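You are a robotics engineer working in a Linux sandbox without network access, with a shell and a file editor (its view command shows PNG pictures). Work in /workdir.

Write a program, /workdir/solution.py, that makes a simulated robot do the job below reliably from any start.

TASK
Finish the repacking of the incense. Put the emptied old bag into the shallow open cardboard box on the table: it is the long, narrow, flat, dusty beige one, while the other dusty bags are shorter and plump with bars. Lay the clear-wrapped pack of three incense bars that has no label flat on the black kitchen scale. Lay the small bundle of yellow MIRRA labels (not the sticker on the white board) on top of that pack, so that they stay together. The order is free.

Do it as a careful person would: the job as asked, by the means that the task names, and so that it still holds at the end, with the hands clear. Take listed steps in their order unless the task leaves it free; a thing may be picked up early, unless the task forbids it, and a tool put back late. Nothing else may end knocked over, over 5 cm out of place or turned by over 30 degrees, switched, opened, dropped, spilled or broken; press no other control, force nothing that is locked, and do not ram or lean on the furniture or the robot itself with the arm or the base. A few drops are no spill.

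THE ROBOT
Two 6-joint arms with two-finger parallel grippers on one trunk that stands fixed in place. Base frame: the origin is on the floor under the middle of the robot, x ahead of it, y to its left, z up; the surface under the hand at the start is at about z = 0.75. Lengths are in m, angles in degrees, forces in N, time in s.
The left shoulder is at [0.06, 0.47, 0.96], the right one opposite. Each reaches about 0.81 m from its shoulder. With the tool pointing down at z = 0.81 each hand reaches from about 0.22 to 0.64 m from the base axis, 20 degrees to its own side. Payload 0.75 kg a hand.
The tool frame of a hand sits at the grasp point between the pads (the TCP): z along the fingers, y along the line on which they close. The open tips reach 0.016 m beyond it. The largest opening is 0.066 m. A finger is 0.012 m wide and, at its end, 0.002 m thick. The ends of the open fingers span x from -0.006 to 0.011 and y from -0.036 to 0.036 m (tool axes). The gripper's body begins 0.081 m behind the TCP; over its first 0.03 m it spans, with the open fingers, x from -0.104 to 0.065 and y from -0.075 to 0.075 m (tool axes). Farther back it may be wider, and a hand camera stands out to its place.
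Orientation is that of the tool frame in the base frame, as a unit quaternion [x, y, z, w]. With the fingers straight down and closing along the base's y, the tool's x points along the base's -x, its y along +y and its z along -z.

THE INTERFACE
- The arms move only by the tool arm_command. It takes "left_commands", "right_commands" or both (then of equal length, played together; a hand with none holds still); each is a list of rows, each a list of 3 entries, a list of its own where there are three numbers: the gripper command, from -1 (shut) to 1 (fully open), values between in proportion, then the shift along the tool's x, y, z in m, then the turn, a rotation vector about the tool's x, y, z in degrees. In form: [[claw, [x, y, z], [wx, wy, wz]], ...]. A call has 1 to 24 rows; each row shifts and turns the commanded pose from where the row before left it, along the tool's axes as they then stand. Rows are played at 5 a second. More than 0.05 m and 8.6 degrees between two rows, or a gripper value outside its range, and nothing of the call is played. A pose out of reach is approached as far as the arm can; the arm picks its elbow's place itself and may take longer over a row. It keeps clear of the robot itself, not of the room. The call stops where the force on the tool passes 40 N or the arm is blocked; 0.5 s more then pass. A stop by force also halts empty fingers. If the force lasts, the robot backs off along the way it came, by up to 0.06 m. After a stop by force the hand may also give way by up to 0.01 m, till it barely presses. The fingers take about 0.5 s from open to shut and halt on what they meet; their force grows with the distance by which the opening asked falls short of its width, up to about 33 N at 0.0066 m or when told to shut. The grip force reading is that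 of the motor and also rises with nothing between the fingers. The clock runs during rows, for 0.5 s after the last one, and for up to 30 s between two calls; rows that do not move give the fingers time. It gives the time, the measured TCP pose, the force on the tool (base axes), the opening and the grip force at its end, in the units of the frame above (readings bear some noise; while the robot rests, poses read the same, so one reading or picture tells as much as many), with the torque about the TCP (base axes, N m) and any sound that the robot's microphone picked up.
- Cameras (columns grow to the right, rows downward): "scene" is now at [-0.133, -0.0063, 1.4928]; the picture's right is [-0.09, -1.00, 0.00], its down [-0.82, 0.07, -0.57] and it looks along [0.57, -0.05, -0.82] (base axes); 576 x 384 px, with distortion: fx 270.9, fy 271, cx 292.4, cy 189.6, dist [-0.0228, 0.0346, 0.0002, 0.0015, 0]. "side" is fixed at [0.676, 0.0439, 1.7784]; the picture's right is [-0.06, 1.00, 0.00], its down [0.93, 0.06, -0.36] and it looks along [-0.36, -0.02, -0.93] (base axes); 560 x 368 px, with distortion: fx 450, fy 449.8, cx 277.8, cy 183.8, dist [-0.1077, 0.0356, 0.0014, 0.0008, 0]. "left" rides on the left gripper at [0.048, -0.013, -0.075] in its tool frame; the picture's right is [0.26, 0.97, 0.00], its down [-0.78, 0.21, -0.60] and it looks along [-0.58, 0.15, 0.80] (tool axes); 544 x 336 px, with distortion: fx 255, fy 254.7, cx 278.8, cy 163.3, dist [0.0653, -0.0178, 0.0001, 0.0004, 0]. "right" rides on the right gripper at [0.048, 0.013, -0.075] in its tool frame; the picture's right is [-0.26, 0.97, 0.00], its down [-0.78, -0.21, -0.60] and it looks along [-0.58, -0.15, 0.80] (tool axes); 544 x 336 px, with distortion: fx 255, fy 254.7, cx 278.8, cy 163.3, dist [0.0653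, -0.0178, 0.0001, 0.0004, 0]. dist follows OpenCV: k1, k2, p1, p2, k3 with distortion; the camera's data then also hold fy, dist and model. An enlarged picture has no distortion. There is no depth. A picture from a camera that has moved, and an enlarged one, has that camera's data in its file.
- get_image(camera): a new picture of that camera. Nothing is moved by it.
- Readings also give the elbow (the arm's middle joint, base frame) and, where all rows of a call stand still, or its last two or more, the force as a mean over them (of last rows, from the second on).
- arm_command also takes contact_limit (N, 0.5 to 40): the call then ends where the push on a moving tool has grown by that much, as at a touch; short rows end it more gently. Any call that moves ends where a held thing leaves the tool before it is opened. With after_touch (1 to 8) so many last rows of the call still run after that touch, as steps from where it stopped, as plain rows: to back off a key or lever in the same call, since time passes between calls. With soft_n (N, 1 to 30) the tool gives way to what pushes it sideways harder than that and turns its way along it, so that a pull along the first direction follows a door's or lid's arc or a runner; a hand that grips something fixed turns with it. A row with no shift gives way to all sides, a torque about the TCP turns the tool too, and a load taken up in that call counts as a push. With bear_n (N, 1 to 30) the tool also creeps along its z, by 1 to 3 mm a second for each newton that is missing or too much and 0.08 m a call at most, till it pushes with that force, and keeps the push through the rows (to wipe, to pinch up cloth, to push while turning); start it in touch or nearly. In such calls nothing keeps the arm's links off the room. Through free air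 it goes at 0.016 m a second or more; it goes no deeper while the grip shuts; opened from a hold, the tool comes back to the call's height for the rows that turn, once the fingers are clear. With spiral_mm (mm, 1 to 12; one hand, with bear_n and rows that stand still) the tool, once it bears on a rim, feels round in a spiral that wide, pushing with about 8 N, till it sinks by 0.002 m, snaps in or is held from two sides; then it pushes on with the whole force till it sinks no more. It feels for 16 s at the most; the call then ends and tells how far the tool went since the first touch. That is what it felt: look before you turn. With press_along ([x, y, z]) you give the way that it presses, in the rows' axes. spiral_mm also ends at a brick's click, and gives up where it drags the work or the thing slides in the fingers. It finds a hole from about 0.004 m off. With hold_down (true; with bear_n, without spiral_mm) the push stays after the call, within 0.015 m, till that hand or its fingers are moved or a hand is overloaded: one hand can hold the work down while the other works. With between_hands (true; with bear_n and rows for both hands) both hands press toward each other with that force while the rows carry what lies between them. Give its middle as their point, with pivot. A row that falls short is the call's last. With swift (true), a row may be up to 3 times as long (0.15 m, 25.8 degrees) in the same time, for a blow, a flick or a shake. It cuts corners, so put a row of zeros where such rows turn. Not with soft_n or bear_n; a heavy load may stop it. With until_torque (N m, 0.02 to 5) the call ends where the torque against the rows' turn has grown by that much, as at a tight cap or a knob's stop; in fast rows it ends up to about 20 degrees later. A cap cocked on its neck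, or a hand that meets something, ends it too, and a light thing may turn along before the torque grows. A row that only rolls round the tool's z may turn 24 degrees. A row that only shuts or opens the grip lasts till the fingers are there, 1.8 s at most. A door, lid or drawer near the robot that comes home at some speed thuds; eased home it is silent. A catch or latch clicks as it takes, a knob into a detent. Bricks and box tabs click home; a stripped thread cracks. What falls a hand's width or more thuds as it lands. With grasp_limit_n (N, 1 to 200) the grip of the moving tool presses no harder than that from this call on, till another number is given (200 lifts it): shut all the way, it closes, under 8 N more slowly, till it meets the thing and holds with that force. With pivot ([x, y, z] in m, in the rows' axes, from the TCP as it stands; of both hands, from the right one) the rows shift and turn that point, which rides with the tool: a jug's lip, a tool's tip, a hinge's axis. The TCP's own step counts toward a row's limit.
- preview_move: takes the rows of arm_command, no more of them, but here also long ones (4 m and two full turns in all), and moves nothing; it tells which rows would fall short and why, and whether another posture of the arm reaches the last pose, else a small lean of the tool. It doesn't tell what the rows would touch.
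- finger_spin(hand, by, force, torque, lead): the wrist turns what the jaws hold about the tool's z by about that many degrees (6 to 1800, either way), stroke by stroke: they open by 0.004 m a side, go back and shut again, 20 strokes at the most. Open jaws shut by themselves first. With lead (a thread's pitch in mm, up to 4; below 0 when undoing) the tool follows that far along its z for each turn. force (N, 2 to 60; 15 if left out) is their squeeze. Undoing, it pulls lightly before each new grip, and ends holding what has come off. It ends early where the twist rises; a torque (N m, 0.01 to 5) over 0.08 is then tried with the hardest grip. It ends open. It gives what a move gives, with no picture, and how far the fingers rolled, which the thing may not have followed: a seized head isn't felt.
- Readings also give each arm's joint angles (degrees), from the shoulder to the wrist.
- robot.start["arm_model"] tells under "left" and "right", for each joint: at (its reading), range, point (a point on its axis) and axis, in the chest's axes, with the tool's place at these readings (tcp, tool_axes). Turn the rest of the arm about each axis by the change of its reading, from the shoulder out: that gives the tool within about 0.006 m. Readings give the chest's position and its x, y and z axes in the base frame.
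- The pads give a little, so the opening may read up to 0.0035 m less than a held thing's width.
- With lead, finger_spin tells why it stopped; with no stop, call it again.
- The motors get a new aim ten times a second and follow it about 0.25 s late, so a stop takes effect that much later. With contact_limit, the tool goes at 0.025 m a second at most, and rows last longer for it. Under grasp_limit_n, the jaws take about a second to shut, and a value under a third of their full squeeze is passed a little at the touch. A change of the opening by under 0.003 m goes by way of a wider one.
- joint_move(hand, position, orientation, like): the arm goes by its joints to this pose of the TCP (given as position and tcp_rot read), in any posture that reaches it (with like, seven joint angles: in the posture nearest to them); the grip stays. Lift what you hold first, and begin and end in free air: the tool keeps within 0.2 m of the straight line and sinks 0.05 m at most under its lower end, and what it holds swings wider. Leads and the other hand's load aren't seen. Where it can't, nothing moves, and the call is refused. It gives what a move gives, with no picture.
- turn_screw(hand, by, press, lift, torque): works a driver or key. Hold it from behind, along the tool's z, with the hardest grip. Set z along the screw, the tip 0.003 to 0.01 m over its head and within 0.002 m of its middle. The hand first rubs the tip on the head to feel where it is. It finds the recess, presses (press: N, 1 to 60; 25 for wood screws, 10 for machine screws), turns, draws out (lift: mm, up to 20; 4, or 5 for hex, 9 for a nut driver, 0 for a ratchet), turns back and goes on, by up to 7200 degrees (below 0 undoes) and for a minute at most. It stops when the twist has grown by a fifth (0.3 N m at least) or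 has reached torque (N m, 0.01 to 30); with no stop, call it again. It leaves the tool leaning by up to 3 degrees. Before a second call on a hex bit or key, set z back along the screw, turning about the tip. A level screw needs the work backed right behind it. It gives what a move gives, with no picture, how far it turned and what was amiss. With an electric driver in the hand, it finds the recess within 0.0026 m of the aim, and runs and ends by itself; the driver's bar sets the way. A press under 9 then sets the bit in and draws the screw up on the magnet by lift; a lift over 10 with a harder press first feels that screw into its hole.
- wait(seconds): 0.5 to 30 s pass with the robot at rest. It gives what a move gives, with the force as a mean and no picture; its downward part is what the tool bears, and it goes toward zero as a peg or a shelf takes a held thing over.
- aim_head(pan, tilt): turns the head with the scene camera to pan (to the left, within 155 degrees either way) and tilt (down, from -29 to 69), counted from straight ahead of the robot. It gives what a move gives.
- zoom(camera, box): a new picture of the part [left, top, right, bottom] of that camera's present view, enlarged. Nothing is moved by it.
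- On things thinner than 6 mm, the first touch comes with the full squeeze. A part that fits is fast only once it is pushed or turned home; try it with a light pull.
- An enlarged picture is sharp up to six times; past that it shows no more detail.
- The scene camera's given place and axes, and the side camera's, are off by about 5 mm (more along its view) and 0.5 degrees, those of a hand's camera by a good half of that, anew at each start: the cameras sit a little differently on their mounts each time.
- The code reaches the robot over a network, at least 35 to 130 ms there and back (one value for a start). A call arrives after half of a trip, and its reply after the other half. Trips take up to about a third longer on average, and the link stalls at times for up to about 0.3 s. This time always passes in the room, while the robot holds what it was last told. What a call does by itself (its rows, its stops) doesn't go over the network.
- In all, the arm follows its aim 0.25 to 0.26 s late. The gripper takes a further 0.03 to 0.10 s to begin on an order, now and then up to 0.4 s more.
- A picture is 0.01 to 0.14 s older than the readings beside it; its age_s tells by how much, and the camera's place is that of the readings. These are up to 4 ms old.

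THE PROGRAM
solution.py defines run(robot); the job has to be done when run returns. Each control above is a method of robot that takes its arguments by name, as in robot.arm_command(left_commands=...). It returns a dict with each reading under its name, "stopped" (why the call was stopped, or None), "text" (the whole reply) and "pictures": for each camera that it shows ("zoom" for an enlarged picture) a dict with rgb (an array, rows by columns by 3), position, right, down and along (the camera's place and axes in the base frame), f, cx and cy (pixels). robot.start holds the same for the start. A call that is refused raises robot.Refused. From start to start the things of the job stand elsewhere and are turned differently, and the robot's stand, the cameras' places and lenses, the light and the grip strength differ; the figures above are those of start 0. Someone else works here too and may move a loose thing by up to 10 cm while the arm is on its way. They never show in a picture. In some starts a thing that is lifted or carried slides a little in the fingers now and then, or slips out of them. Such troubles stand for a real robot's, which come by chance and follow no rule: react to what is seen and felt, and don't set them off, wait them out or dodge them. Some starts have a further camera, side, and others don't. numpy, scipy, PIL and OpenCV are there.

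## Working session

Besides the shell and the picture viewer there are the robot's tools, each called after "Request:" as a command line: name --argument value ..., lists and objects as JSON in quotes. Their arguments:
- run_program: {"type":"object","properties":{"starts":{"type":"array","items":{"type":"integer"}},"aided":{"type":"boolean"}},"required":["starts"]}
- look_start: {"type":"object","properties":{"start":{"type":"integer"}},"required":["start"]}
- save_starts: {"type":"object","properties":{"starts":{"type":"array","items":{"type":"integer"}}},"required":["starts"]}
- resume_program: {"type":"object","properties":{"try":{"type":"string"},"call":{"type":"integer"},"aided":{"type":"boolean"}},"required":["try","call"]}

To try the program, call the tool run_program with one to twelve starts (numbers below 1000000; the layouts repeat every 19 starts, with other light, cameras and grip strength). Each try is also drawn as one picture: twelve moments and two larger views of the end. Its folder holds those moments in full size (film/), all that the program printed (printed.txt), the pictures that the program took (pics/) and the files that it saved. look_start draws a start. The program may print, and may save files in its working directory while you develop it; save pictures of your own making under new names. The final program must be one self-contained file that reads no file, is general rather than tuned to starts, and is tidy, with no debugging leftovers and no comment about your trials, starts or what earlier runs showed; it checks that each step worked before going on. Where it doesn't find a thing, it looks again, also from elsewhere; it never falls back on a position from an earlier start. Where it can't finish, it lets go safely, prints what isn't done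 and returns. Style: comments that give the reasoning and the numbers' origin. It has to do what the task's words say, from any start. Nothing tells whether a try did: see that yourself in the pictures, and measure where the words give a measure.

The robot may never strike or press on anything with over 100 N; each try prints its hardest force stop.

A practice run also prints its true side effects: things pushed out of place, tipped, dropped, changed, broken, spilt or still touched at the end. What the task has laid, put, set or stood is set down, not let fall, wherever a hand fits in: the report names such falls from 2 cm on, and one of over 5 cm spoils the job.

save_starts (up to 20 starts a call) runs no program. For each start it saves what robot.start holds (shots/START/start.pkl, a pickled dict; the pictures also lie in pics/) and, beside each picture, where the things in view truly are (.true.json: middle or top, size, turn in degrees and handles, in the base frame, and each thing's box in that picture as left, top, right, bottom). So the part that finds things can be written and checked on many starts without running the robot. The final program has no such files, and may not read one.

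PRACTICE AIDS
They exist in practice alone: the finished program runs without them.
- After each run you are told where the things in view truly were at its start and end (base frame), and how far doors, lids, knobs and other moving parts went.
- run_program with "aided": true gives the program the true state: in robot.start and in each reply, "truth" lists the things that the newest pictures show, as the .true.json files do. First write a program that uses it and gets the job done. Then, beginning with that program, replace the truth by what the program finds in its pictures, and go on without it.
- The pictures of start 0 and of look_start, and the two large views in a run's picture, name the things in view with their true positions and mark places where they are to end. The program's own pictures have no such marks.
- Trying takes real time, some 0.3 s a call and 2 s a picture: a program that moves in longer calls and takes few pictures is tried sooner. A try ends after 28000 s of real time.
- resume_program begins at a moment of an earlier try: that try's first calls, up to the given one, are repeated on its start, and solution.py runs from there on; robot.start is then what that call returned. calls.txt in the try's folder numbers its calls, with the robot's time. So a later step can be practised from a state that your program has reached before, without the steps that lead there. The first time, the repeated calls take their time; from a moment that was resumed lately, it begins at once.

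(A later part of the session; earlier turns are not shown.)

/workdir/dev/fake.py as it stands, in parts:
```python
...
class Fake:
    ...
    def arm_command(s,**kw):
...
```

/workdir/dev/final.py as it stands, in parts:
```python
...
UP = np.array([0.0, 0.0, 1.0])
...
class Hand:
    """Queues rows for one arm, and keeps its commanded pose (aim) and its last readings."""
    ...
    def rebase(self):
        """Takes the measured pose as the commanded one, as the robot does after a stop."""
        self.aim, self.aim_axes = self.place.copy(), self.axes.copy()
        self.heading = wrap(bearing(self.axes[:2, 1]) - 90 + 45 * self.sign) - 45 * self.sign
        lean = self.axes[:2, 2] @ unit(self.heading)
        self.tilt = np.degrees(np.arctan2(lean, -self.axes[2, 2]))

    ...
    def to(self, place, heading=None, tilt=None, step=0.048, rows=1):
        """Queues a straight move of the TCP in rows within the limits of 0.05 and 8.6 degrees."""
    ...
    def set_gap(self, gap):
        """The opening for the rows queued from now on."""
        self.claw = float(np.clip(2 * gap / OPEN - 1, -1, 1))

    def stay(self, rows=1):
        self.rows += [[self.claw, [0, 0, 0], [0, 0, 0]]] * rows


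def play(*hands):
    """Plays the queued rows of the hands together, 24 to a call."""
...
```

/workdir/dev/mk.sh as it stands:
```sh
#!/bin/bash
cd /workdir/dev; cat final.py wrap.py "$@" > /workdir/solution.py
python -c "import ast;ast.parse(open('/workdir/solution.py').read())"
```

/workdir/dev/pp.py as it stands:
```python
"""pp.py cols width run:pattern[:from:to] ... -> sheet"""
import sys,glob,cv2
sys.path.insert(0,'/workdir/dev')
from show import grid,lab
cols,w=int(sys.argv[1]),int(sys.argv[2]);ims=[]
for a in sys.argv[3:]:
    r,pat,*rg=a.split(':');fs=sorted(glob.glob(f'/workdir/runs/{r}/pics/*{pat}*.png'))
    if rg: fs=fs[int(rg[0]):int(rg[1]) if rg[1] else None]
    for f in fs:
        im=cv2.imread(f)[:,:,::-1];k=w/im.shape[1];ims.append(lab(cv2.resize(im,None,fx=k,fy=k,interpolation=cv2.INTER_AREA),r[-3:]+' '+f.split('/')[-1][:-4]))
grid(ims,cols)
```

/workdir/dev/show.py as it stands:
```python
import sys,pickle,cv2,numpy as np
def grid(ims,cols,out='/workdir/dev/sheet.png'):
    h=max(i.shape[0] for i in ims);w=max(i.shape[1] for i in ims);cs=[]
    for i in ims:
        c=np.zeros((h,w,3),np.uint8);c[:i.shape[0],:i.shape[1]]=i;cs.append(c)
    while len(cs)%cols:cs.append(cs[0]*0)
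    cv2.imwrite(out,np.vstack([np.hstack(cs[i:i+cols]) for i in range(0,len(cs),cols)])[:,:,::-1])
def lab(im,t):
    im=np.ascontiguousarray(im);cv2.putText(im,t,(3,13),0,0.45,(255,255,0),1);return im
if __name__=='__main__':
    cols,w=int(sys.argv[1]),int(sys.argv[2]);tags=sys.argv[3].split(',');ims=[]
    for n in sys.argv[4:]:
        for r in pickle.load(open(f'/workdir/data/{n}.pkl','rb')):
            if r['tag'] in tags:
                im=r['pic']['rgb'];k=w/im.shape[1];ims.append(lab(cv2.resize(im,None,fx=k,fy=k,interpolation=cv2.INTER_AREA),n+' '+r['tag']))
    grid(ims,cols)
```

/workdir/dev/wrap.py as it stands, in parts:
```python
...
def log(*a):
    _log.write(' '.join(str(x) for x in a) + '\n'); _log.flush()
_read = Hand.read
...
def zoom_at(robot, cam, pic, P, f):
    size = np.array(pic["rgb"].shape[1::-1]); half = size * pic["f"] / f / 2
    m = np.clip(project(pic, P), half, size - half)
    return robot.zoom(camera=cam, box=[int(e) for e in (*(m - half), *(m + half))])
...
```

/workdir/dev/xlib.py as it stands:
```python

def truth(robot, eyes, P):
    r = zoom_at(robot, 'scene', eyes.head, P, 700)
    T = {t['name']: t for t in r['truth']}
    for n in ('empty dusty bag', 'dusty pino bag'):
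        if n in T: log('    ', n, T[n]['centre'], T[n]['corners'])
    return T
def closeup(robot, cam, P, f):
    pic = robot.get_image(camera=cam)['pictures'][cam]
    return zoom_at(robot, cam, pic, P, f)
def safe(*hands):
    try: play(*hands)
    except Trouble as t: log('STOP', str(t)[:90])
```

Request:
run_program --starts '[123,129,130,126,110,107,128,111]' --aided true

```text
start 123: the program ran to its end; ended at 30 s after 33 calls; force stops 0; side effects: none; picture: runs/033_start123/film.png
truly, at the start (base frame, m): empty dusty bag middle [0.504, 0.066, 0.756]; order box top [0.418, 0.226, 0.756], turned -89.0 degrees; unlabelled incense pack middle [0.375, -0.096, 0.756], turned -2.0 degrees; kitchen scale pan top [0.468, -0.3, 0.768], turned -90.0 degrees; bundle of mirra labels middle [0.622, -0.085, 0.755], turned -9.0 degrees; kitchen scale tare button middle [0.364, -0.355, 0.769], slid to -0.0 (shut 0.0, open 0.002); open order box middle [0.418, 0.226, 0.787], turned -89.0 degrees; label slip middle [0.479, 0.065, 0.751], its own corners [[0.455, 0.074, 0.751], [0.456, 0.053, 0.751], [0.504, 0.057, 0.751], [0.502, 0.077, 0.751]], 100% lying open; kitchen scale middle [0.45, -0.3, 0.759], turned -90.0 degrees; packing tape roll middle [0.387, -0.471, 0.774], turned -90.0 degrees; pino incense bar middle [0.69, 0.055, 0.756], turned -82.0 degrees; sealed bundle of cellophane bags middle [0.404, 0.421, 0.752], its own corners [[0.294, 0.518, 0.753], [0.262, 0.456, 0.753], [0.514, 0.324, 0.752], [0.547, 0.387, 0.753]], 100% lying open; new cellophane bag middle [0.399, 0.427, 0.755]; pino incense bar middle [0.695, 0.039, 0.756], turned -82.0 degrees
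truly, at the end (base frame, m): empty dusty bag middle [0.349, 0.237, 0.794]; order box top [0.415, 0.233, 0.756], turned -87.0 degrees; unlabelled incense pack middle [0.375, -0.096, 0.756], turned -2.0 degrees; kitchen scale pan top [0.468, -0.3, 0.768], turned -90.0 degrees; bundle of mirra labels middle [0.622, -0.085, 0.755], turned -9.0 degrees; packing tape roll middle [0.387, -0.471, 0.774], turned -90.0 degrees; kitchen scale tare button middle [0.364, -0.355, 0.769], slid to -0.0 (shut 0.0, open 0.002); new cellophane bag middle [0.398, 0.429, 0.755]; sealed bundle of cellophane bags middle [0.404, 0.421, 0.752], its own corners [[0.294, 0.518, 0.753], [0.262, 0.456, 0.753], [0.514, 0.325, 0.752], [0.547, 0.387, 0.753]], 100% lying open; crumpled empty bag middle [0.398, 0.552, 0.762]; crumpled empty bag middle [0.459, 0.482, 0.757]; label slip middle [0.297, 0.248, 0.78], its own corners [[0.307, 0.258, 0.758], [0.306, 0.237, 0.758], [0.294, 0.239, 0.803], [0.295, 0.256, 0.803]], 46% lying open; kitchen scale middle [0.45, -0.3, 0.759], turned -90.0 degrees; open order box middle [0.415, 0.232, 0.787], turned -87.0 degrees; mobile phone middle [0.525, -0.565, 0.754], turned -82.0 degrees; pino incense bar middle [0.485, 0.202, 0.797], turned 62.0 degrees
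truly, parts that move: kitchen scale tare button slides from 0 (shut) to 2 (open) mm: -0 at the start, -0 to -0 on the way, -0 at the end
All three steps are done.

start 129: the program ran to its end; ended at 32 s after 34 calls; force stops 0; side effects: none; picture: runs/033_start129/film.png
truly, at the start (base frame, m): empty dusty bag middle [0.554, 0.117, 0.756]; order box top [0.456, 0.272, 0.756], turned -92.0 degrees; unlabelled incense pack middle [0.454, -0.057, 0.756], turned -38.0 degrees; kitchen scale pan top [0.518, -0.25, 0.768], turned -90.0 degrees; bundle of mirra labels middle [0.638, -0.105, 0.755], turned -2.0 degrees; open order box middle [0.456, 0.272, 0.787], turned -92.0 degrees; tape strip middle [0.3, 0.136, 0.75], turned -96.0 degrees; label slip middle [0.529, 0.115, 0.751], its own corners [[0.505, 0.124, 0.751], [0.506, 0.103, 0.751], [0.554, 0.107, 0.751], [0.552, 0.128, 0.751]], 100% lying open; sealed bundle of cellophane bags middle [0.454, 0.471, 0.752], its own corners [[0.344, 0.568, 0.753], [0.311, 0.506, 0.753], [0.564, 0.375, 0.752], [0.597, 0.437, 0.753]], 100% lying open; kitchen scale tare button middle [0.414, -0.305, 0.769], slid to -0.0 (shut 0.0, open 0.002); new cellophane bag middle [0.449, 0.477, 0.755]; kitchen scale middle [0.5, -0.25, 0.759], turned -90.0 degrees; pino incense bar middle [0.74, 0.105, 0.756], turned -82.0 degrees; crumpled empty bag middle [0.509, 0.532, 0.757]
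truly, at the end (base frame, m): empty dusty bag middle [0.387, 0.288, 0.777]; order box top [0.448, 0.277, 0.756], turned -91.0 degrees; unlabelled incense pack middle [0.454, -0.057, 0.756], turned -38.0 degrees; kitchen scale pan top [0.518, -0.25, 0.768], turned -90.0 degrees; bundle of mirra labels middle [0.638, -0.105, 0.755], turned -2.0 degrees; packing tape roll middle [0.437, -0.421, 0.774], turned -90.0 degrees; label slip middle [0.357, 0.31, 0.77], its own corners [[0.378, 0.296, 0.776], [0.367, 0.288, 0.759], [0.336, 0.325, 0.765], [0.347, 0.332, 0.781]], 78% lying open; new cellophane bag middle [0.449, 0.477, 0.755]; sealed bundle of cellophane bags middle [0.454, 0.471, 0.752], its own corners [[0.344, 0.568, 0.753], [0.311, 0.506, 0.753], [0.564, 0.375, 0.752], [0.597, 0.437, 0.753]], 100% lying open; kitchen scale tare button middle [0.414, -0.305, 0.769], slid to -0.0 (shut 0.0, open 0.002); crumpled empty bag middle [0.448, 0.603, 0.762]; open order box middle [0.448, 0.277, 0.787], turned -91.0 degrees; crumpled empty bag middle [0.509, 0.532, 0.757]; new cellophane bag middle [0.488, -0.625, 0.75]; pino incense bar middle [0.521, 0.225, 0.797], turned 35.0 degrees; kitchen scale middle [0.5, -0.25, 0.759], turned -90.0 degrees
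truly, parts that move: kitchen scale tare button slides from 0 (shut) to 2 (open) mm: -0 at the start, -0 to -0 on the way, -0 at the end
All three steps are done.

start 130: the program ran to its end; ended at 30 s after 33 calls; force stops 0; side effects: none; picture: runs/033_start130/film.png
truly, at the start (base frame, m): empty dusty bag middle [0.554, 0.067, 0.756]; order box top [0.468, 0.226, 0.756], turned -89.0 degrees; unlabelled incense pack middle [0.438, -0.093, 0.756], turned -106.0 degrees; kitchen scale pan top [0.518, -0.3, 0.768], turned -90.0 degrees; bundle of mirra labels middle [0.63, -0.118, 0.755], turned -166.0 degrees; tape strip middle [0.3, 0.086, 0.75], turned -96.0 degrees; kitchen scale tare button middle [0.414, -0.355, 0.769], slid to -0.0 (shut 0.0, open 0.002); open order box middle [0.468, 0.226, 0.787], turned -89.0 degrees; kitchen scale middle [0.5, -0.3, 0.759], turned -90.0 degrees; label slip middle [0.529, 0.065, 0.751], its own corners [[0.505, 0.074, 0.751], [0.506, 0.053, 0.751], [0.554, 0.057, 0.751], [0.552, 0.078, 0.751]], 100% lying open; packing tape roll middle [0.437, -0.471, 0.774], turned -90.0 degrees; sealed bundle of cellophane bags middle [0.454, 0.421, 0.752], its own corners [[0.344, 0.518, 0.753], [0.311, 0.456, 0.753], [0.564, 0.325, 0.752], [0.597, 0.387, 0.753]], 100% lying open; new cellophane bag middle [0.449, 0.427, 0.755]
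truly, at the end (base frame, m): empty dusty bag middle [0.405, 0.272, 0.786]; order box top [0.466, 0.229, 0.756], turned -88.0 degrees; unlabelled incense pack middle [0.438, -0.093, 0.756], turned -106.0 degrees; kitchen scale pan top [0.518, -0.3, 0.768], turned -90.0 degrees; bundle of mirra labels middle [0.63, -0.118, 0.755], turned -166.0 degrees; label slip middle [0.358, 0.316, 0.781], its own corners [[0.372, 0.317, 0.759], [0.356, 0.304, 0.759], [0.346, 0.314, 0.804], [0.362, 0.327, 0.805]], 44% lying open; packing tape roll middle [0.437, -0.471, 0.774], turned -90.0 degrees; kitchen scale tare button middle [0.414, -0.355, 0.769], slid to -0.0 (shut 0.0, open 0.002); new cellophane bag middle [0.449, 0.427, 0.755]; sealed bundle of cellophane bags middle [0.454, 0.421, 0.752], its own corners [[0.344, 0.518, 0.753], [0.311, 0.456, 0.753], [0.564, 0.325, 0.752], [0.597, 0.387, 0.753]], 100% lying open; crumpled empty bag middle [0.448, 0.553, 0.762]; crumpled empty bag middle [0.509, 0.482, 0.757]; kitchen scale middle [0.5, -0.3, 0.759], turned -90.0 degrees; open order box middle [0.466, 0.229, 0.787], turned -88.0 degrees; new cellophane bag middle [0.488, -0.675, 0.75]; mobile phone middle [0.575, -0.565, 0.754], turned -82.0 degrees
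truly, parts that move: kitchen scale tare button slides from 0 (shut) to 2 (open) mm: -0 at the start, -0 to -0 on the way, -0 at the end
All three steps are done.

start 126: the program ran to its end; ended at 29 s after 33 calls; force stops 0; side effects: none; picture: runs/033_start126/film.png
truly, at the start (base frame, m): empty dusty bag middle [0.554, 0.217, 0.756]; order box top [0.468, 0.376, 0.756], turned -89.0 degrees; unlabelled incense pack middle [0.379, 0.015, 0.756], turned 69.0 degrees; kitchen scale pan top [0.518, -0.15, 0.768], turned -90.0 degrees; bundle of mirra labels middle [0.617, 0.122, 0.755], turned -101.0 degrees; kitchen scale tare button middle [0.414, -0.205, 0.769], slid to -0.0 (shut 0.0, open 0.002); kitchen scale middle [0.5, -0.15, 0.759], turned -90.0 degrees; packing tape roll middle [0.437, -0.321, 0.774], turned -90.0 degrees; open order box middle [0.468, 0.376, 0.787], turned -89.0 degrees; label slip middle [0.529, 0.215, 0.751], its own corners [[0.505, 0.224, 0.751], [0.506, 0.203, 0.751], [0.554, 0.207, 0.751], [0.552, 0.228, 0.751]], 100% lying open
truly, at the end (base frame, m): empty dusty bag middle [0.456, 0.401, 0.812]; order box top [0.464, 0.38, 0.757], turned -88.0 degrees; unlabelled incense pack middle [0.379, 0.015, 0.756], turned 69.0 degrees; kitchen scale pan top [0.518, -0.15, 0.768], turned -90.0 degrees; bundle of mirra labels middle [0.617, 0.122, 0.755], turned -101.0 degrees; label slip middle [0.392, 0.373, 0.757], its own corners [[0.368, 0.363, 0.758], [0.383, 0.348, 0.756], [0.417, 0.383, 0.757], [0.402, 0.397, 0.759]], 100% lying open; open order box middle [0.464, 0.379, 0.788], turned -88.0 degrees; packing tape roll middle [0.437, -0.321, 0.774], turned -90.0 degrees; new cellophane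 bag middle [0.449, 0.578, 0.755]; sealed bundle of cellophane bags middle [0.454, 0.571, 0.752], its own corners [[0.344, 0.668, 0.753], [0.311, 0.606, 0.753], [0.564, 0.475, 0.752], [0.596, 0.537, 0.753]], 100% lying open; new cellophane bag middle [0.488, -0.525, 0.75]; tape strip middle [0.3, 0.236, 0.75], turned -96.0 degrees; dusty pino bag middle [0.601, 0.37, 0.818]; new cellophane bag middle [0.488, -0.605, 0.75]; kitchen scale tare button middle [0.414, -0.205, 0.769], slid to -0.0 (shut 0.0, open 0.002); tape strip middle [0.3, 0.185, 0.75], turned -90.0 degrees
truly, parts that move: kitchen scale tare button slides from 0 (shut) to 2 (open) mm: -0 at the start, -0 to -0 on the way, -0 at the end
All three steps are done.

start 110: the program ran to its end; ended at 32 s after 29 calls; force stops 6, the hardest at 124 N; side effects: none; picture: runs/033_start110/film.png
truly, at the start (base frame, m): empty dusty bag middle [0.554, 0.117, 0.756]; order box top [0.456, 0.272, 0.756], turned -92.0 degrees; unlabelled incense pack middle [0.454, -0.057, 0.756], turned -38.0 degrees; kitchen scale pan top [0.518, -0.25, 0.768], turned -90.0 degrees; bundle of mirra labels middle [0.638, -0.105, 0.755], turned -2.0 degrees; open order box middle [0.456, 0.272, 0.787], turned -92.0 degrees; kitchen scale tare button middle [0.414, -0.305, 0.769], slid to -0.0 (shut 0.0, open 0.002); label slip middle [0.529, 0.115, 0.751], its own corners [[0.505, 0.124, 0.751], [0.506, 0.103, 0.751], [0.554, 0.107, 0.751], [0.552, 0.128, 0.751]], 100% lying open; kitchen scale middle [0.5, -0.25, 0.759], turned -90.0 degrees; packing tape roll middle [0.437, -0.421, 0.774], turned -90.0 degrees; sealed bundle of cellophane bags middle [0.454, 0.471, 0.752], its own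 corners [[0.344, 0.568, 0.753], [0.311, 0.506, 0.753], [0.564, 0.375, 0.752], [0.597, 0.437, 0.753]], 100% lying open; new cellophane bag middle [0.449, 0.477, 0.755]; crumpled empty bag middle [0.509, 0.532, 0.757]; pino incense bar middle [0.74, 0.105, 0.756], turned -82.0 degrees
truly, at the end (base frame, m): empty dusty bag middle [0.556, 0.116, 0.8]; order box top [0.454, 0.279, 0.756], turned -91.0 degrees; unlabelled incense pack middle [0.454, -0.057, 0.756], turned -38.0 degrees; kitchen scale pan top [0.518, -0.25, 0.768], turned -90.0 degrees; bundle of mirra labels middle [0.638, -0.105, 0.755], turned -2.0 degrees; packing tape roll middle [0.437, -0.421, 0.774], turned -90.0 degrees; new cellophane bag middle [0.449, 0.477, 0.755]; kitchen scale tare button middle [0.414, -0.305, 0.769], slid to -0.0 (shut 0.0, open 0.002); sealed bundle of cellophane bags middle [0.454, 0.471, 0.752], its own corners [[0.344, 0.568, 0.753], [0.311, 0.506, 0.753], [0.564, 0.375, 0.752], [0.597, 0.437, 0.753]], 100% lying open; crumpled empty bag middle [0.448, 0.603, 0.762]; open order box middle [0.454, 0.278, 0.787], turned -91.0 degrees; crumpled empty bag middle [0.509, 0.532, 0.757]; new cellophane bag middle [0.488, -0.625, 0.75]; kitchen scale middle [0.5, -0.25, 0.759], turned -90.0 degrees; mobile phone middle [0.575, -0.515, 0.754], turned -82.0 degrees
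truly, parts that move: kitchen scale tare button slides from 0 (shut) to 2 (open) mm: -0 at the start, -0 to -0 on the way, -0 at the end
Trouble in putting the empty bag into the box: stopped in row 2 (left hand): the force on the tool passed its limit at 124 N (the readings are from after the stop); the commanded pose is now the measured one
Trouble in drawing the arms back: stopped in row 1 (left hand): the force on the tool passed its limit at 40 N (the readings are from after the stop); the commanded pose is now the measured one
Trouble in drawing the arms back: stopped in row 3 (left hand): the force on the tool passed its limit at 40 N (the readings are from after the stop); the commanded pose is now the measured one
Trouble in drawing the arms back: stopped in row 2 (left hand): the force on the tool passed its limit at 40 N (the readings are from after the stop); the commanded pose is now the measured one
Not done: putting the empty bag into the box.

start 107: the program ran to its end; ended at 30 s after 34 calls; force stops 0; side effects: none; picture: runs/033_start107/film.png
truly, at the start (base frame, m): empty dusty bag middle [0.554, 0.217, 0.756]; order box top [0.468, 0.376, 0.756], turned -89.0 degrees; unlabelled incense pack middle [0.379, 0.015, 0.756], turned 69.0 degrees; kitchen scale pan top [0.518, -0.15, 0.768], turned -90.0 degrees; bundle of mirra labels middle [0.617, 0.122, 0.755], turned -101.0 degrees; open order box middle [0.468, 0.376, 0.787], turned -89.0 degrees; label slip middle [0.529, 0.215, 0.751], its own corners [[0.505, 0.224, 0.751], [0.506, 0.203, 0.751], [0.554, 0.207, 0.751], [0.552, 0.228, 0.751]], 100% lying open; kitchen scale tare button middle [0.414, -0.205, 0.769], slid to -0.0 (shut 0.0, open 0.002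); kitchen scale middle [0.5, -0.15, 0.759], turned -90.0 degrees; packing tape roll middle [0.437, -0.321, 0.774], turned -90.0 degrees
truly, at the end (base frame, m): empty dusty bag middle [0.557, 0.469, 0.798]; order box top [0.453, 0.383, 0.757], turned -86.0 degrees; unlabelled incense pack middle [0.379, 0.015, 0.756], turned 69.0 degrees; kitchen scale pan top [0.518, -0.15, 0.768], turned -90.0 degrees; bundle of mirra labels middle [0.617, 0.122, 0.755], turned -101.0 degrees; open order box middle [0.453, 0.383, 0.788], turned -86.0 degrees; packing tape roll middle [0.437, -0.321, 0.774], turned -90.0 degrees; label slip middle [0.498, 0.47, 0.769], its own corners [[0.472, 0.47, 0.771], [0.479, 0.453, 0.761], [0.524, 0.47, 0.766], [0.517, 0.487, 0.775]], 100% lying open; new cellophane bag middle [0.448, 0.581, 0.755]; sealed bundle of cellophane bags middle [0.454, 0.571, 0.752], its own corners [[0.344, 0.668, 0.753], [0.311, 0.606, 0.753], [0.564, 0.475, 0.752], [0.597, 0.537, 0.753]], 100% lying open; new cellophane bag middle [0.488, -0.525, 0.75]; tape strip middle [0.3, 0.236, 0.75], turned -96.0 degrees; new cellophane bag middle [0.488, -0.605, 0.75]; kitchen scale tare button middle [0.414, -0.205, 0.769], slid to -0.0 (shut 0.0, open 0.002); crumpled empty bag middle [0.508, 0.632, 0.757]; mobile phone middle [0.575, -0.415, 0.754], turned -82.0 degrees
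truly, parts that move: kitchen scale tare button slides from 0 (shut) to 2 (open) mm: -0 at the start, -0 to -0 on the way, -0 at the end
Not done: putting the empty bag into the box.

start 128: the program ran to its end; ended at 34 s after 37 calls; force stops 1, the hardest at 40 N; side effects: none; picture: runs/033_start128/film.png
truly, at the start (base frame, m): empty dusty bag middle [0.504, 0.066, 0.756]; order box top [0.418, 0.226, 0.756], turned -89.0 degrees; unlabelled incense pack middle [0.45, -0.063, 0.756], turned 171.0 degrees; kitchen scale pan top [0.468, -0.3, 0.768], turned -90.0 degrees; bundle of mirra labels middle [0.584, -0.116, 0.755], turned 140.0 degrees; open order box middle [0.418, 0.226, 0.787], turned -89.0 degrees; label slip middle [0.479, 0.065, 0.751], its own corners [[0.455, 0.074, 0.751], [0.456, 0.053, 0.751], [0.504, 0.057, 0.751], [0.502, 0.077, 0.751]], 100% lying open; sealed bundle of cellophane bags middle [0.404, 0.421, 0.752], its own corners [[0.294, 0.518, 0.753], [0.262, 0.456, 0.753], [0.514, 0.324, 0.752], [0.547, 0.387, 0.753]], 100% lying open; kitchen scale tare button middle [0.364, -0.355, 0.769], slid to -0.0 (shut 0.0, open 0.002); new cellophane bag middle [0.399, 0.427, 0.755]; kitchen scale middle [0.45, -0.3, 0.759], turned -90.0 degrees
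truly, at the end (base frame, m): empty dusty bag middle [0.351, 0.27, 0.798]; order box top [0.363, 0.247, 0.757], turned -83.0 degrees; unlabelled incense pack middle [0.45, -0.063, 0.756], turned 171.0 degrees; kitchen scale pan top [0.468, -0.3, 0.768], turned -90.0 degrees; bundle of mirra labels middle [0.584, -0.116, 0.755], turned 140.0 degrees; packing tape roll middle [0.387, -0.471, 0.774], turned -90.0 degrees; kitchen scale tare button middle [0.364, -0.355, 0.769], slid to -0.0 (shut 0.0, open 0.002); new cellophane bag middle [0.397, 0.436, 0.755]; crumpled empty bag middle [0.398, 0.552, 0.762]; sealed bundle of cellophane bags middle [0.404, 0.421, 0.752], its own corners [[0.294, 0.518, 0.753], [0.262, 0.456, 0.753], [0.514, 0.325, 0.753], [0.547, 0.387, 0.753]], 100% lying open; label slip middle [0.259, 0.307, 0.762], its own corners [[0.241, 0.327, 0.76], [0.232, 0.308, 0.76], [0.276, 0.288, 0.763], [0.285, 0.306, 0.764]], 100% lying open; crumpled empty bag middle [0.457, 0.483, 0.756]; open order box middle [0.363, 0.247, 0.788], turned -83.0 degrees; kitchen scale middle [0.45, -0.3, 0.759], turned -90.0 degrees; mobile phone middle [0.525, -0.565, 0.754], turned -82.0 degrees; dusty pino bag middle [0.507, 0.209, 0.819]
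truly, parts that move: kitchen scale tare button slides from 0 (shut) to 2 (open) mm: -0 at the start, -0 to -0 on the way, -0 at the end
All three steps are done.

start 111: the program ran to its end; ended at 38 s after 34 calls; force stops 1, the hardest at 40 N; side effects: none; picture: runs/033_start111/film.png
truly, at the start (base frame, m): empty dusty bag middle [0.554, 0.067, 0.756]; order box top [0.468, 0.226, 0.756], turned -89.0 degrees; unlabelled incense pack middle [0.438, -0.093, 0.756], turned -106.0 degrees; kitchen scale pan top [0.518, -0.3, 0.768], turned -90.0 degrees; bundle of mirra labels middle [0.63, -0.118, 0.755], turned -166.0 degrees; open order box middle [0.468, 0.226, 0.787], turned -89.0 degrees; label slip middle [0.529, 0.065, 0.751], its own corners [[0.505, 0.074, 0.751], [0.506, 0.053, 0.751], [0.554, 0.057, 0.751], [0.552, 0.078, 0.751]], 100% lying open; kitchen scale tare button middle [0.414, -0.355, 0.769], slid to -0.0 (shut 0.0, open 0.002); kitchen scale middle [0.5, -0.3, 0.759], turned -90.0 degrees; sealed bundle of cellophane bags middle [0.454, 0.421, 0.752], its own corners [[0.344, 0.518, 0.753], [0.311, 0.456, 0.753], [0.564, 0.325, 0.752], [0.597, 0.387, 0.753]], 100% lying open; new cellophane bag middle [0.449, 0.427, 0.755]
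truly, at the end (base frame, m): empty dusty bag middle [0.402, 0.205, 0.796]; order box top [0.467, 0.227, 0.756], turned -89.0 degrees; unlabelled incense pack middle [0.438, -0.093, 0.756], turned -106.0 degrees; kitchen scale pan top [0.518, -0.3, 0.768], turned -90.0 degrees; bundle of mirra labels middle [0.63, -0.118, 0.755], turned -166.0 degrees; packing tape roll middle [0.437, -0.471, 0.774], turned -90.0 degrees; kitchen scale tare button middle [0.414, -0.355, 0.769], slid to -0.0 (shut 0.0, open 0.002); new cellophane bag middle [0.449, 0.427, 0.755]; sealed bundle of cellophane bags middle [0.454, 0.421, 0.752], its own corners [[0.344, 0.518, 0.753], [0.311, 0.456, 0.753], [0.564, 0.325, 0.752], [0.597, 0.387, 0.753]], 100% lying open; crumpled empty bag middle [0.448, 0.553, 0.762]; label slip middle [0.356, 0.201, 0.787], its own corners [[0.347, 0.178, 0.777], [0.36, 0.176, 0.794], [0.366, 0.223, 0.795], [0.356, 0.224, 0.779]], 73% lying open; crumpled empty bag middle [0.509, 0.482, 0.757]; kitchen scale middle [0.5, -0.3, 0.759], turned -90.0 degrees; open order box middle [0.467, 0.226, 0.787], turned -89.0 degrees; new cellophane bag middle [0.488, -0.675, 0.75]; mobile phone middle [0.575, -0.565, 0.754], turned -82.0 degrees
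truly, parts that move: kitchen scale tare button slides from 0 (shut) to 2 (open) mm: -0 at the start, -0 to -0 on the way, -0 at the end
All three steps are done.
```

```bash
cd /workdir/dev; python ends.py 033 4 400 | cut -d' ' -f1,2,9- ; for d in ../runs/033_*; do echo $d; grep -h "^WP\|stopped\|PRINT" $d/log.txt | cut -c1-150; done
```

```text
107 M2 | mid (13,181,48) top 95 (-67,133,29) (-52,165,44) (96,170,8) (101,204,33) pino None str 0.148
110 M1 | mid (18,-57,50) top 89 (-102,-15,29) (-100,-54,21) (142,-95,11) (149,-52,14) pino None str 0.016
111 M2 | mid (188,83,46) top 94 (81,77,71) (114,93,64) (218,12,28) (243,101,33) pino None str 0.232
123 M2 | mid (188,111,44) top 83 (89,84,20) (104,53,41) (239,144,42) (248,109,63) pino None str 0.261
126 M1 | mid (130,125,62) top 142 (24,110,99) (52,130,91) (206,60,7) (236,90,10) pino (-13,89,68) str 0.245
128 M1 | mid (132,127,48) top 105 (19,108,100) (24,70,99) (231,209,10) (248,170,8) pino (-15,47,69) str 0.252
129 M2 | mid (184,112,27) top 64 (86,90,59) (96,64,32) (220,159,40) (243,116,18) pino None str 0.262
130 M1 | mid (182,148,36) top 69 (93,81,31) (102,77,37) (224,208,41) (247,192,47) pino None str 0.3
../runs/033_start107
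WP box [-2.  3.] pino (-108,-24,45) far (-95,13,87) tail (97,54,75)
WP box [-3.  3.] pino (-44,2,55) far (-36,26,124) tail (153,88,45)
WP box [-3.  3.] pino (-25,23,62) far (7,39,130) tail (198,90,14)
WP box [-15.   7.] pino (1,53,74) far (50,66,96) tail (262,90,6)
WP box [-15.   7.] pino (25,70,74) far (76,84,63) tail (262,80,20)
PRINT Not done: putting the empty bag into the box.
../runs/033_start110
l t=16.6 p=[0.5838 0.1232 0.8289] err=[ -24.3  -14.9 -115.3] h=-6 a=27 F=[1.4, -0.1, 0.2] gap=0.0013 stopped in row 3 (left hand): the force on the to
l t=17.6 p=[0.5836 0.1232 0.8288] err=[ -24.5  -14.9 -115.4] h=-6 a=27 F=[7.3, -2.9, 1.9] gap=0.0013 stopped in row 2 (left hand): the force on the to
l t=18.6 p=[0.5834 0.1232 0.8286] err=[ -24.7  -14.9 -115.6] h=-6 a=27 F=[26.8, 7.8, 4.8] gap=0.0013 stopped in row 2 (left hand): the force on the to
PRINT Trouble in putting the empty bag into the box: stopped in row 2 (left hand): the force on the tool passed its limit at 124 N (the readings are f
l t=19.6 p=[0.5834 0.1232 0.8282] err=[ 0.   0.  11.6] h=9 a=22 F=[3.5, -1.1, 0.2] gap=0.0013 stopped in row 1 (left hand): the force on the tool pass
PRINT Trouble in drawing the arms back: stopped in row 1 (left hand): the force on the tool passed its limit at 40 N (the readings are from after the 
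l t=22.9 p=[0.5673 0.136  0.8568] err=[ 267.3 -314.  -223.2] h=0 a=0 F=[0.3, 0.7, 1.3] gap=0.0578 stopped in row 3 (left hand): the force on the tool 
r t=22.9 p=[ 0.3007 -0.4506  1.0767] err=[ 0.7 -0.6 -3.3] h=0 a=0 F=[-1.0, -0.4, -1.2] gap=0.0661 stopped in row 3 (left hand): the force on the tool 
PRINT Trouble in drawing the arms back: stopped in row 3 (left hand): the force on the tool passed its limit at 40 N (the readings are from after the 
l t=23.9 p=[0.5579 0.1417 0.843 ] err=[ 257.9 -308.3 -237. ] h=0 a=0 F=[2.7, -1.7, 0.8] gap=0.0661 stopped in row 2 (left hand): the force on the tool
r t=23.9 p=[ 0.3007 -0.4511  1.0767] err=[ 0.7 -1.1 -3.3] h=0 a=0 F=[-1.4, 0.3, -1.9] gap=0.0661 stopped in row 2 (left hand): the force on the tool p
PRINT Trouble in drawing the arms back: stopped in row 2 (left hand): the force on the tool passed its limit at 40 N (the readings are from after the 
PRINT Not done: putting the empty bag into the box.
../runs/033_start111
l t=20.1 p=[0.588  0.0656 0.8467] err=[-22.4 -19.5 -87.7] h=-9 a=37 F=[-20.4, 20.5, 0.6] gap=0.002 stopped in row 3 (left hand): the force on the tool
WP box [0. 0.] pino (-107,-29,34) far (-86,16,67) tail (127,22,122)
WP box [-1.  0.] pino (-47,0,52) far (-31,20,121) tail (200,67,93)
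WP box [-1.  0.] pino (-25,20,62) far (20,29,107) tail (238,77,53)
WP box [-1.  0.] pino (5,48,78) far (57,61,98) tail (231,83,56)
WP box [-1.  0.] pino (35,69,72) far (88,84,58) tail (237,72,31)
PRINT All three steps are done.
../runs/033_start123
WP box [-3.  6.] pino (-107,-25,40) far (-92,18,79) tail (122,105,126)
WP box [-3.  6.] pino (-46,16,60) far (-40,33,141) tail (190,131,93)
WP box [-3.  6.] pino (-20,29,65) far (19,39,129) tail (245,132,62)
WP box [-4.  6.] pino (2,66,80) far (61,69,111) tail (247,127,12)
WP box [-3.  6.] pino (48,74,51) far (98,77,33) tail (252,123,39)
PRINT All three steps are done.
../runs/033_start126
WP box [-2.  3.] pino (-103,-17,50) far (-98,36,112) tail (70,-23,68)
WP box [-2.  3.] pino (-44,23,62) far (-28,62,145) tail (124,-24,71)
WP box [-2.  3.] pino (-23,49,70) far (69,102,124) tail (157,-25,73)
WP box [-2.  3.] pino (-15,54,69) far (49,84,98) tail (227,0,71)
WP box [-4.  4.] pino (33,84,69) far (112,118,52) tail (229,1,70)
PRINT All three steps are done.
../runs/033_start128
l t=11.4 p=[0.5348 0.0699 0.7674] err=[ 1.  -5.7 18.2] h=6 a=14 F=[5.7, -5.3, 1.0] gap=0.058 stopped in row 1 (left hand): the force on the tool passe
WP box [-4.  5.] pino (-97,-18,50) far (-90,18,97) tail (100,130,115)
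WP box [-4.  5.] pino (-38,29,66) far (-25,49,129) tail (148,138,69)
WP box [-12.   7.] pino (-20,51,67) far (9,88,115) tail (193,177,14)
WP box [-12.   8.] pino (-16,55,73) far (25,95,99) tail (250,193,8)
WP box [-55.  21.] pino (34,82,74) far (78,119,89) tail (302,199,8)
PRINT All three steps are done.
../runs/033_start129
WP box [-2.  3.] pino (-125,-13,42) far (-105,26,83) tail (53,128,52)
WP box [-2.  3.] pino (-53,19,58) far (-36,45,118) tail (100,125,34)
WP box [-8.  5.] pino (-33,48,70) far (5,76,115) tail (148,118,72)
WP box [-8.  5.] pino (-1,60,87) far (49,92,103) tail (195,123,77)
WP box [-8.  5.] pino (55,45,54) far (90,84,35) tail (240,153,16)
PRINT All three steps are done.
../runs/033_start130
WP box [-1.  3.] pino (-97,-23,45) far (-85,15,87) tail (107,125,116)
WP box [-2.  3.] pino (-47,22,59) far (-32,39,123) tail (173,150,92)
WP box [-2.  3.] pino (-30,48,80) far (12,75,133) tail (219,187,36)
WP box [-2.  3.] pino (-15,51,87) far (37,75,103) tail (238,193,11)
WP box [-2.  3.] pino (53,56,50) far (89,95,41) tail (240,192,36)
PRINT All three steps are done.
```

```bash
cd /workdir/runs; cut -c1-150 033_start110/log.txt | sed -n 5,18p; cut -c1-60 033_start110/calls.txt | sed -n 9,22p | tr '\n' ';'; cd ../dev; cat > x4.py <<'EOF'

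def run(robot):
    L = Hand(robot, 'left'); L.claw = -1
    head = robot.get_image(camera='scene')['pictures']['scene']
    zoom_at(robot, 'scene', head, [0.58, 0.11, 0.78], 1100)
    robot.get_image(camera='left')
    try: closeup(robot, 'side', [0.60, 0.11, 0.78], 1300)
    except Exception as e: pass
    R = Hand(robot, 'right')
    R.to(np.array([0.50, -0.12, 0.85]), 70, 55); play(R)
    closeup(robot, 'right', [0.59, 0.11, 0.79], 600)
    def go(tag, **k):
        r = robot.arm_command(left_commands=L.rows, **k); L.rows = []
        log(tag, r['left_position'], (1000*(np.array(r['left_position'])-L.aim)).round(0), r['left_contact_force'], r['left_torque'], r['left_finger_gap'], r['left_grasp_force'], (r['stopped'] or '')[:80])
        _read(L, r)
        if r['stopped']: L.rebase()
    L.stay(2); go('limit', grasp_limit_n=6)
    for k in range(7):
        L.to(L.aim + 0.01 * UP); go('up%d' % k)
    closeup(robot, 'right', [0.59, 0.11, 0.79], 600)
EOF
./mk.sh xlib.py x4.py
```

```text
   see empty bag n=3 [0.5572 0.1066] 6 0.750 0.34
l t=7.5 p=[0.5435 0.1064 0.8736] err=[-5.3  0.7  4.7] h=6 a=21 F=[-18.4, 15.1, 1.0] gap=0.0659 
   sight empty bag [0.5391 0.1202] 9 0.750 0.34 0.34 0.33
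l t=8.7 p=[0.5757 0.1268 0.8033] err=[-3.2  0.3  4.4] h=9 a=21 F=[-19.7, 14.9, 4.9] gap=0.0539 
   sight empty bag [0.5411 0.1205] 9 0.750 0.35 0.34 0.34
l t=10.3 p=[0.5804 0.1238 0.7666] err=[-1.7 -2.4  6.7] h=9 a=21 F=[-13.9, 8.0, 8.3] gap=0.0541 
l t=11.2 p=[0.5815 0.1222 0.7664] err=[-0.6 -4.  11.5] h=9 a=21 F=[-23.5, 17.1, 11.1] gap=0.0532 
l t=12.1 p=[0.582  0.1218 0.7662] err=[-0.1 -4.4 16.3] h=9 a=21 F=[-22.7, 14.4, 15.9] gap=0.0531 
   borne at -2.7
l t=13.9 p=[0.5795 0.1246 0.7666] err=[-2.6 -1.6 -7.6] h=9 a=21 F=[2.6, -1.8, 0.0] gap=0.0014 
l t=15.3 p=[0.5839 0.1232 0.8286] err=[ -5.1   5.2 -30.5] h=9 a=24 F=[-2.7, 2.9, -7.9] gap=0.0013 
l t=16.6 p=[0.5838 0.1232 0.8289] err=[ -24.3  -14.9 -115.3] h=-6 a=27 F=[1.4, -0.1, 0.2] gap=0.0013 stopped in row 3 (left hand): the force on the to
l t=17.6 p=[0.5836 0.1232 0.8288] err=[ -24.5  -14.9 -115.4] h=-6 a=27 F=[7.3, -2.9, 1.9] gap=0.0013 stopped in row 2 (left hand): the force on the to
l t=18.6 p=[0.5834 0.1232 0.8286] err=[ -24.7  -14.9 -115.6] h=-6 a=27 F=[26.8, 7.8, 4.8] gap=0.0013 stopped in row 2 (left hand): the force on the to
9 8.7 s arm_command;10 8.8 s get_image;11 10.3 s arm_command;12 11.2 s arm_command;13 12.1 s arm_command;14 13.9 s arm_command;15 15.3 s arm_command;16 16.6 s arm_command;17 17.6 s arm_command;18 18.6 s arm_command;19 19.6 s arm_command;20 21.4 s arm_command;21 22.9 s arm_command;22 23.9 s arm_command;
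```

Request:
resume_program --try "033_start110" --call 15

```text
start 110: the program crashed; ended at 18 s after 6 calls; force stops 1, the hardest at 40 N; side effects: old bag is still touched; picture: runs/034_start110/film.png
truly, at the start (base frame, m): empty dusty bag middle [0.554, 0.117, 0.756]; order box top [0.456, 0.272, 0.756], turned -92.0 degrees; unlabelled incense pack middle [0.454, -0.057, 0.756], turned -38.0 degrees; kitchen scale pan top [0.518, -0.25, 0.768], turned -90.0 degrees; bundle of mirra labels middle [0.638, -0.105, 0.755], turned -2.0 degrees; open order box middle [0.456, 0.272, 0.787], turned -92.0 degrees; kitchen scale tare button middle [0.414, -0.305, 0.769], slid to -0.0 (shut 0.0, open 0.002); label slip middle [0.529, 0.115, 0.751], its own corners [[0.505, 0.124, 0.751], [0.506, 0.103, 0.751], [0.554, 0.107, 0.751], [0.552, 0.128, 0.751]], 100% lying open; kitchen scale middle [0.5, -0.25, 0.759], turned -90.0 degrees; packing tape roll middle [0.437, -0.421, 0.774], turned -90.0 degrees; sealed bundle of cellophane bags middle [0.454, 0.471, 0.752], its own corners [[0.344, 0.568, 0.753], [0.311, 0.506, 0.753], [0.564, 0.375, 0.752], [0.597, 0.437, 0.753]], 100% lying open; new cellophane bag middle [0.449, 0.477, 0.755]; crumpled empty bag middle [0.509, 0.532, 0.757]; pino incense bar middle [0.74, 0.105, 0.756], turned -82.0 degrees
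truly, at the end (base frame, m): empty dusty bag middle [0.555, 0.116, 0.807]; order box top [0.454, 0.279, 0.756], turned -91.0 degrees; unlabelled incense pack middle [0.454, -0.057, 0.756], turned -38.0 degrees; kitchen scale pan top [0.518, -0.25, 0.768], turned -90.0 degrees; bundle of mirra labels middle [0.638, -0.105, 0.755], turned -2.0 degrees; label slip middle [0.518, 0.113, 0.815], its own corners [[0.494, 0.123, 0.811], [0.495, 0.103, 0.807], [0.542, 0.104, 0.818], [0.541, 0.124, 0.821]], 100% lying open; pino incense bar middle [0.713, 0.107, 0.764], turned -88.0 degrees; pino incense bar middle [0.714, 0.093, 0.759], turned -88.0 degrees; dusty pino bag middle [0.725, 0.101, 0.763]; pino label slip middle [0.777, 0.101, 0.768], its own corners [[0.751, 0.114, 0.77], [0.756, 0.081, 0.764], [0.803, 0.088, 0.765], [0.798, 0.121, 0.77]], 100% lying open; open order box middle [0.454, 0.278, 0.787], turned -91.0 degrees; rosa incense bar middle [0.837, 0.064, 0.756], turned -84.0 degrees; canela incense bar middle [0.84, 0.173, 0.756], turned -79.0 degrees; rosa incense bar middle [0.841, 0.05, 0.756], turned -84.0 degrees; canela incense bar middle [0.845, 0.16, 0.756], turned -79.0 degrees; canela incense bar middle [0.832, 0.005, 0.758], turned -83.0 degrees
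truly, parts that move: kitchen scale tare button slides from 0 (shut) to 2 (open) mm: -0 at the start, -0 to -0 on the way, -0 at the end
Traceback (most recent call last):
  File "solution.py", line 838, in run
    R.to(np.array([0.50, -0.12, 0.85]), 70, 55); play(R)
                                                 ~~~~^^^
  File "solution.py", line 372, in play
    raise Stopped(stopped)
<run_path>.Stopped: stopped in row 4 (right hand): the force on the tool passed its limit at 40 N (the readings are from after the stop); the commanded pose is now the measured one
```

```bash
cd /workdir/dev; grep -v "^r " ../runs/034_start110/log.txt | cut -c1-200; python pp.py 3 560 034_start110:zoom 034_start110:left
```

```text
(no output)
```

View /workdir/dev/sheet.png

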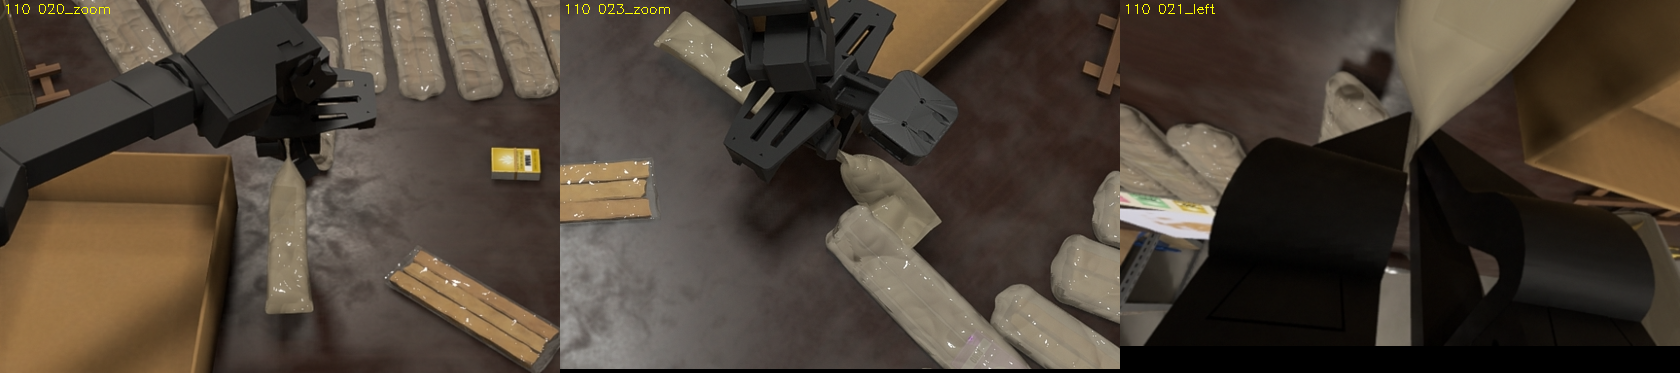

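```bash
cd /workdir/dev; cat > x4.py <<'EOF'

def run(robot):
    L = Hand(robot, 'left'); L.set_gap(0.054)
    def go(tag, **k):
        r = robot.arm_command(left_commands=L.rows, **k); L.rows = []
        log(tag, r['time'], r['left_position'], (1000*(np.array(r['left_position'])-L.aim)).round(0), r['left_contact_force'], r['left_finger_gap'], r['left_grasp_force'], (r['stopped'] or '')[:80])
        _read(L, r)
        if r['stopped']: L.rebase()
    L.aim = L.aim - 0.0163 * UP
    L.to(L.aim + 0.022 * UP); go('ease')
    for g in (0.03, 0.02, 0.012, 0.008, 0.004):
        L.set_gap(g); L.stay(2); go('gap %.3f' % g)
    L.to(L.aim + 0.045 * UP, rows=2); go('up')
    for k in range(3):
        L.to(L.aim + 0.04 * UP, rows=2); go('up')
    robot.get_image(camera='left')
    head = robot.get_image(camera='scene')['pictures']['scene']
    zoom_at(robot, 'scene', head, [0.58, 0.11, 0.82], 900)
    for k in range(2):
        L.to(L.aim + np.array([-0.01, 0.03, 0]), rows=2); go('side')
    robot.get_image(camera='left')
EOF
./mk.sh xlib.py x4.py
```

```text
(no output)
```

Request:
resume_program --try "033_start110" --call 13

```text
start 110: the program ran to its end; ended at 26 s after 16 calls; force stops 0; side effects: none; picture: runs/035_start110/film.png
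truly, at the start (base frame, m): empty dusty bag middle [0.554, 0.117, 0.756]; order box top [0.456, 0.272, 0.756], turned -92.0 degrees; unlabelled incense pack middle [0.454, -0.057, 0.756], turned -38.0 degrees; kitchen scale pan top [0.518, -0.25, 0.768], turned -90.0 degrees; bundle of mirra labels middle [0.638, -0.105, 0.755], turned -2.0 degrees; open order box middle [0.456, 0.272, 0.787], turned -92.0 degrees; kitchen scale tare button middle [0.414, -0.305, 0.769], slid to -0.0 (shut 0.0, open 0.002); label slip middle [0.529, 0.115, 0.751], its own corners [[0.505, 0.124, 0.751], [0.506, 0.103, 0.751], [0.554, 0.107, 0.751], [0.552, 0.128, 0.751]], 100% lying open; kitchen scale middle [0.5, -0.25, 0.759], turned -90.0 degrees; packing tape roll middle [0.437, -0.421, 0.774], turned -90.0 degrees; sealed bundle of cellophane bags middle [0.454, 0.471, 0.752], its own corners [[0.344, 0.568, 0.753], [0.311, 0.506, 0.753], [0.564, 0.375, 0.752], [0.597, 0.437, 0.753]], 100% lying open; new cellophane bag middle [0.449, 0.477, 0.755]; crumpled empty bag middle [0.509, 0.532, 0.757]; pino incense bar middle [0.74, 0.105, 0.756], turned -82.0 degrees
truly, at the end (base frame, m): empty dusty bag middle [0.55, 0.123, 0.759]; order box top [0.454, 0.279, 0.756], turned -91.0 degrees; unlabelled incense pack middle [0.454, -0.057, 0.756], turned -38.0 degrees; kitchen scale pan top [0.518, -0.25, 0.768], turned -90.0 degrees; bundle of mirra labels middle [0.638, -0.105, 0.755], turned -2.0 degrees; label slip middle [0.507, 0.119, 0.754], its own corners [[0.482, 0.127, 0.753], [0.484, 0.107, 0.755], [0.532, 0.111, 0.756], [0.53, 0.131, 0.754]], 100% lying open; open order box middle [0.454, 0.278, 0.787], turned -91.0 degrees; pino incense bar middle [0.733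, 0.107, 0.756], turned -83.0 degrees; pino incense bar middle [0.736, 0.091, 0.756], turned -83.0 degrees; dusty pino bag middle [0.747, 0.1, 0.757]; pino label slip middle [0.787, 0.107, 0.762], its own corners [[0.761, 0.121, 0.763], [0.765, 0.087, 0.762], [0.813, 0.092, 0.762], [0.809, 0.126, 0.762]], 100% lying open; dark brown glass tumbler middle [0.71, 0.425, 0.825], turned -90.0 degrees; canela incense bar middle [0.84, 0.173, 0.756], turned -79.0 degrees; canela incense bar middle [0.845, 0.16, 0.756], turned -79.0 degrees; palo santo incense bar middle [0.839, 0.254, 0.758], turned -63.0 degrees; packing tape roll middle [0.437, -0.421, 0.774], turned -90.0 degrees
truly, parts that move: kitchen scale tare button slides from 0 (shut) to 2 (open) mm: -0 at the start, -0 to -0 on the way, -0 at the end
```

```bash
cd /workdir/dev; grep -v "^r " ../runs/035_start110/log.txt | cut -c1-200; python pp.py 3 460 035_start110:zoom 035_start110:left
```

```text
ease 12.9 [0.5797, 0.1255, 0.7681] [-2.  4. -4.] [-17.6, 13.7, 0.6] 0.0538 0.1 
gap 0.030 14.2 [0.5795, 0.1259, 0.7684] [-2.  4. -4.] [3.0, -2.1, 0.0] 0.0299 0.1 
gap 0.020 15.6 [0.5796, 0.126, 0.7684] [-2.  4. -4.] [3.4, -3.5, -0.5] 0.0201 0.1 
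gap 0.012 16.9 [0.5797, 0.1261, 0.7684] [-2.  4. -4.] [4.1, -2.8, -0.8] 0.0123 0.0 
gap 0.008 18.3 [0.5798, 0.126, 0.7685] [-2.  4. -3.] [-6.5, 5.7, 0.4] 0.0078 0.0 
gap 0.004 19.6 [0.5798, 0.126, 0.7685] [-2.  4. -3.] [3.6, -2.6, -1.1] 0.0038 0.1 
up 20.6 [0.5767, 0.129, 0.7905] [ -5.   7. -26.] [-0.7, 1.0, -7.9] 0.0038 0.0 
up 21.7 [0.5789, 0.1271, 0.8306] [ -3.   5. -26.] [-0.2, -0.5, -8.2] 0.0038 0.1 
up 22.7 [0.5798, 0.1267, 0.8706] [ -2.   5. -26.] [0.4, 0.1, -8.1] 0.0038 0.0 
up 23.8 [0.5818, 0.1252, 0.9142] [  0.   3. -23.] [-3.4, 3.2, -7.4] 0.0038 0.0 
side 25.2 [0.5707, 0.1528, 0.9178] [ -1.   1. -19.] [24.6, -19.5, 1.6] 0.0038 0.1 
side 26.3 [0.5613, 0.1827, 0.9192] [ -0.   1. -18.] [22.8, -16.7, -0.4] 0.0038 0.0 
```

View /workdir/dev/sheet.png

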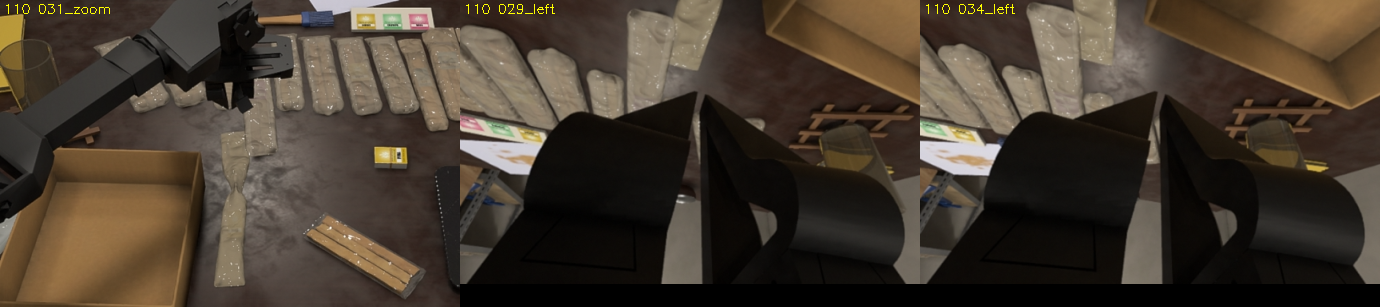

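```bash
cd /workdir/dev; sed -i 's/for g in (0.03, 0.02, 0.012, 0.008, 0.004):/for g in (0.005, 0.001):/; s/L.aim + 0.022 \* UP/L.aim + 0.018 * UP/' x4.py; sed -i '0,/    robot.get_image(camera=.left.)/{/    robot.get_image(camera=.left.)/d}' x4.py; ./mk.sh xlib.py x4.py
```

```text
(no output)
```

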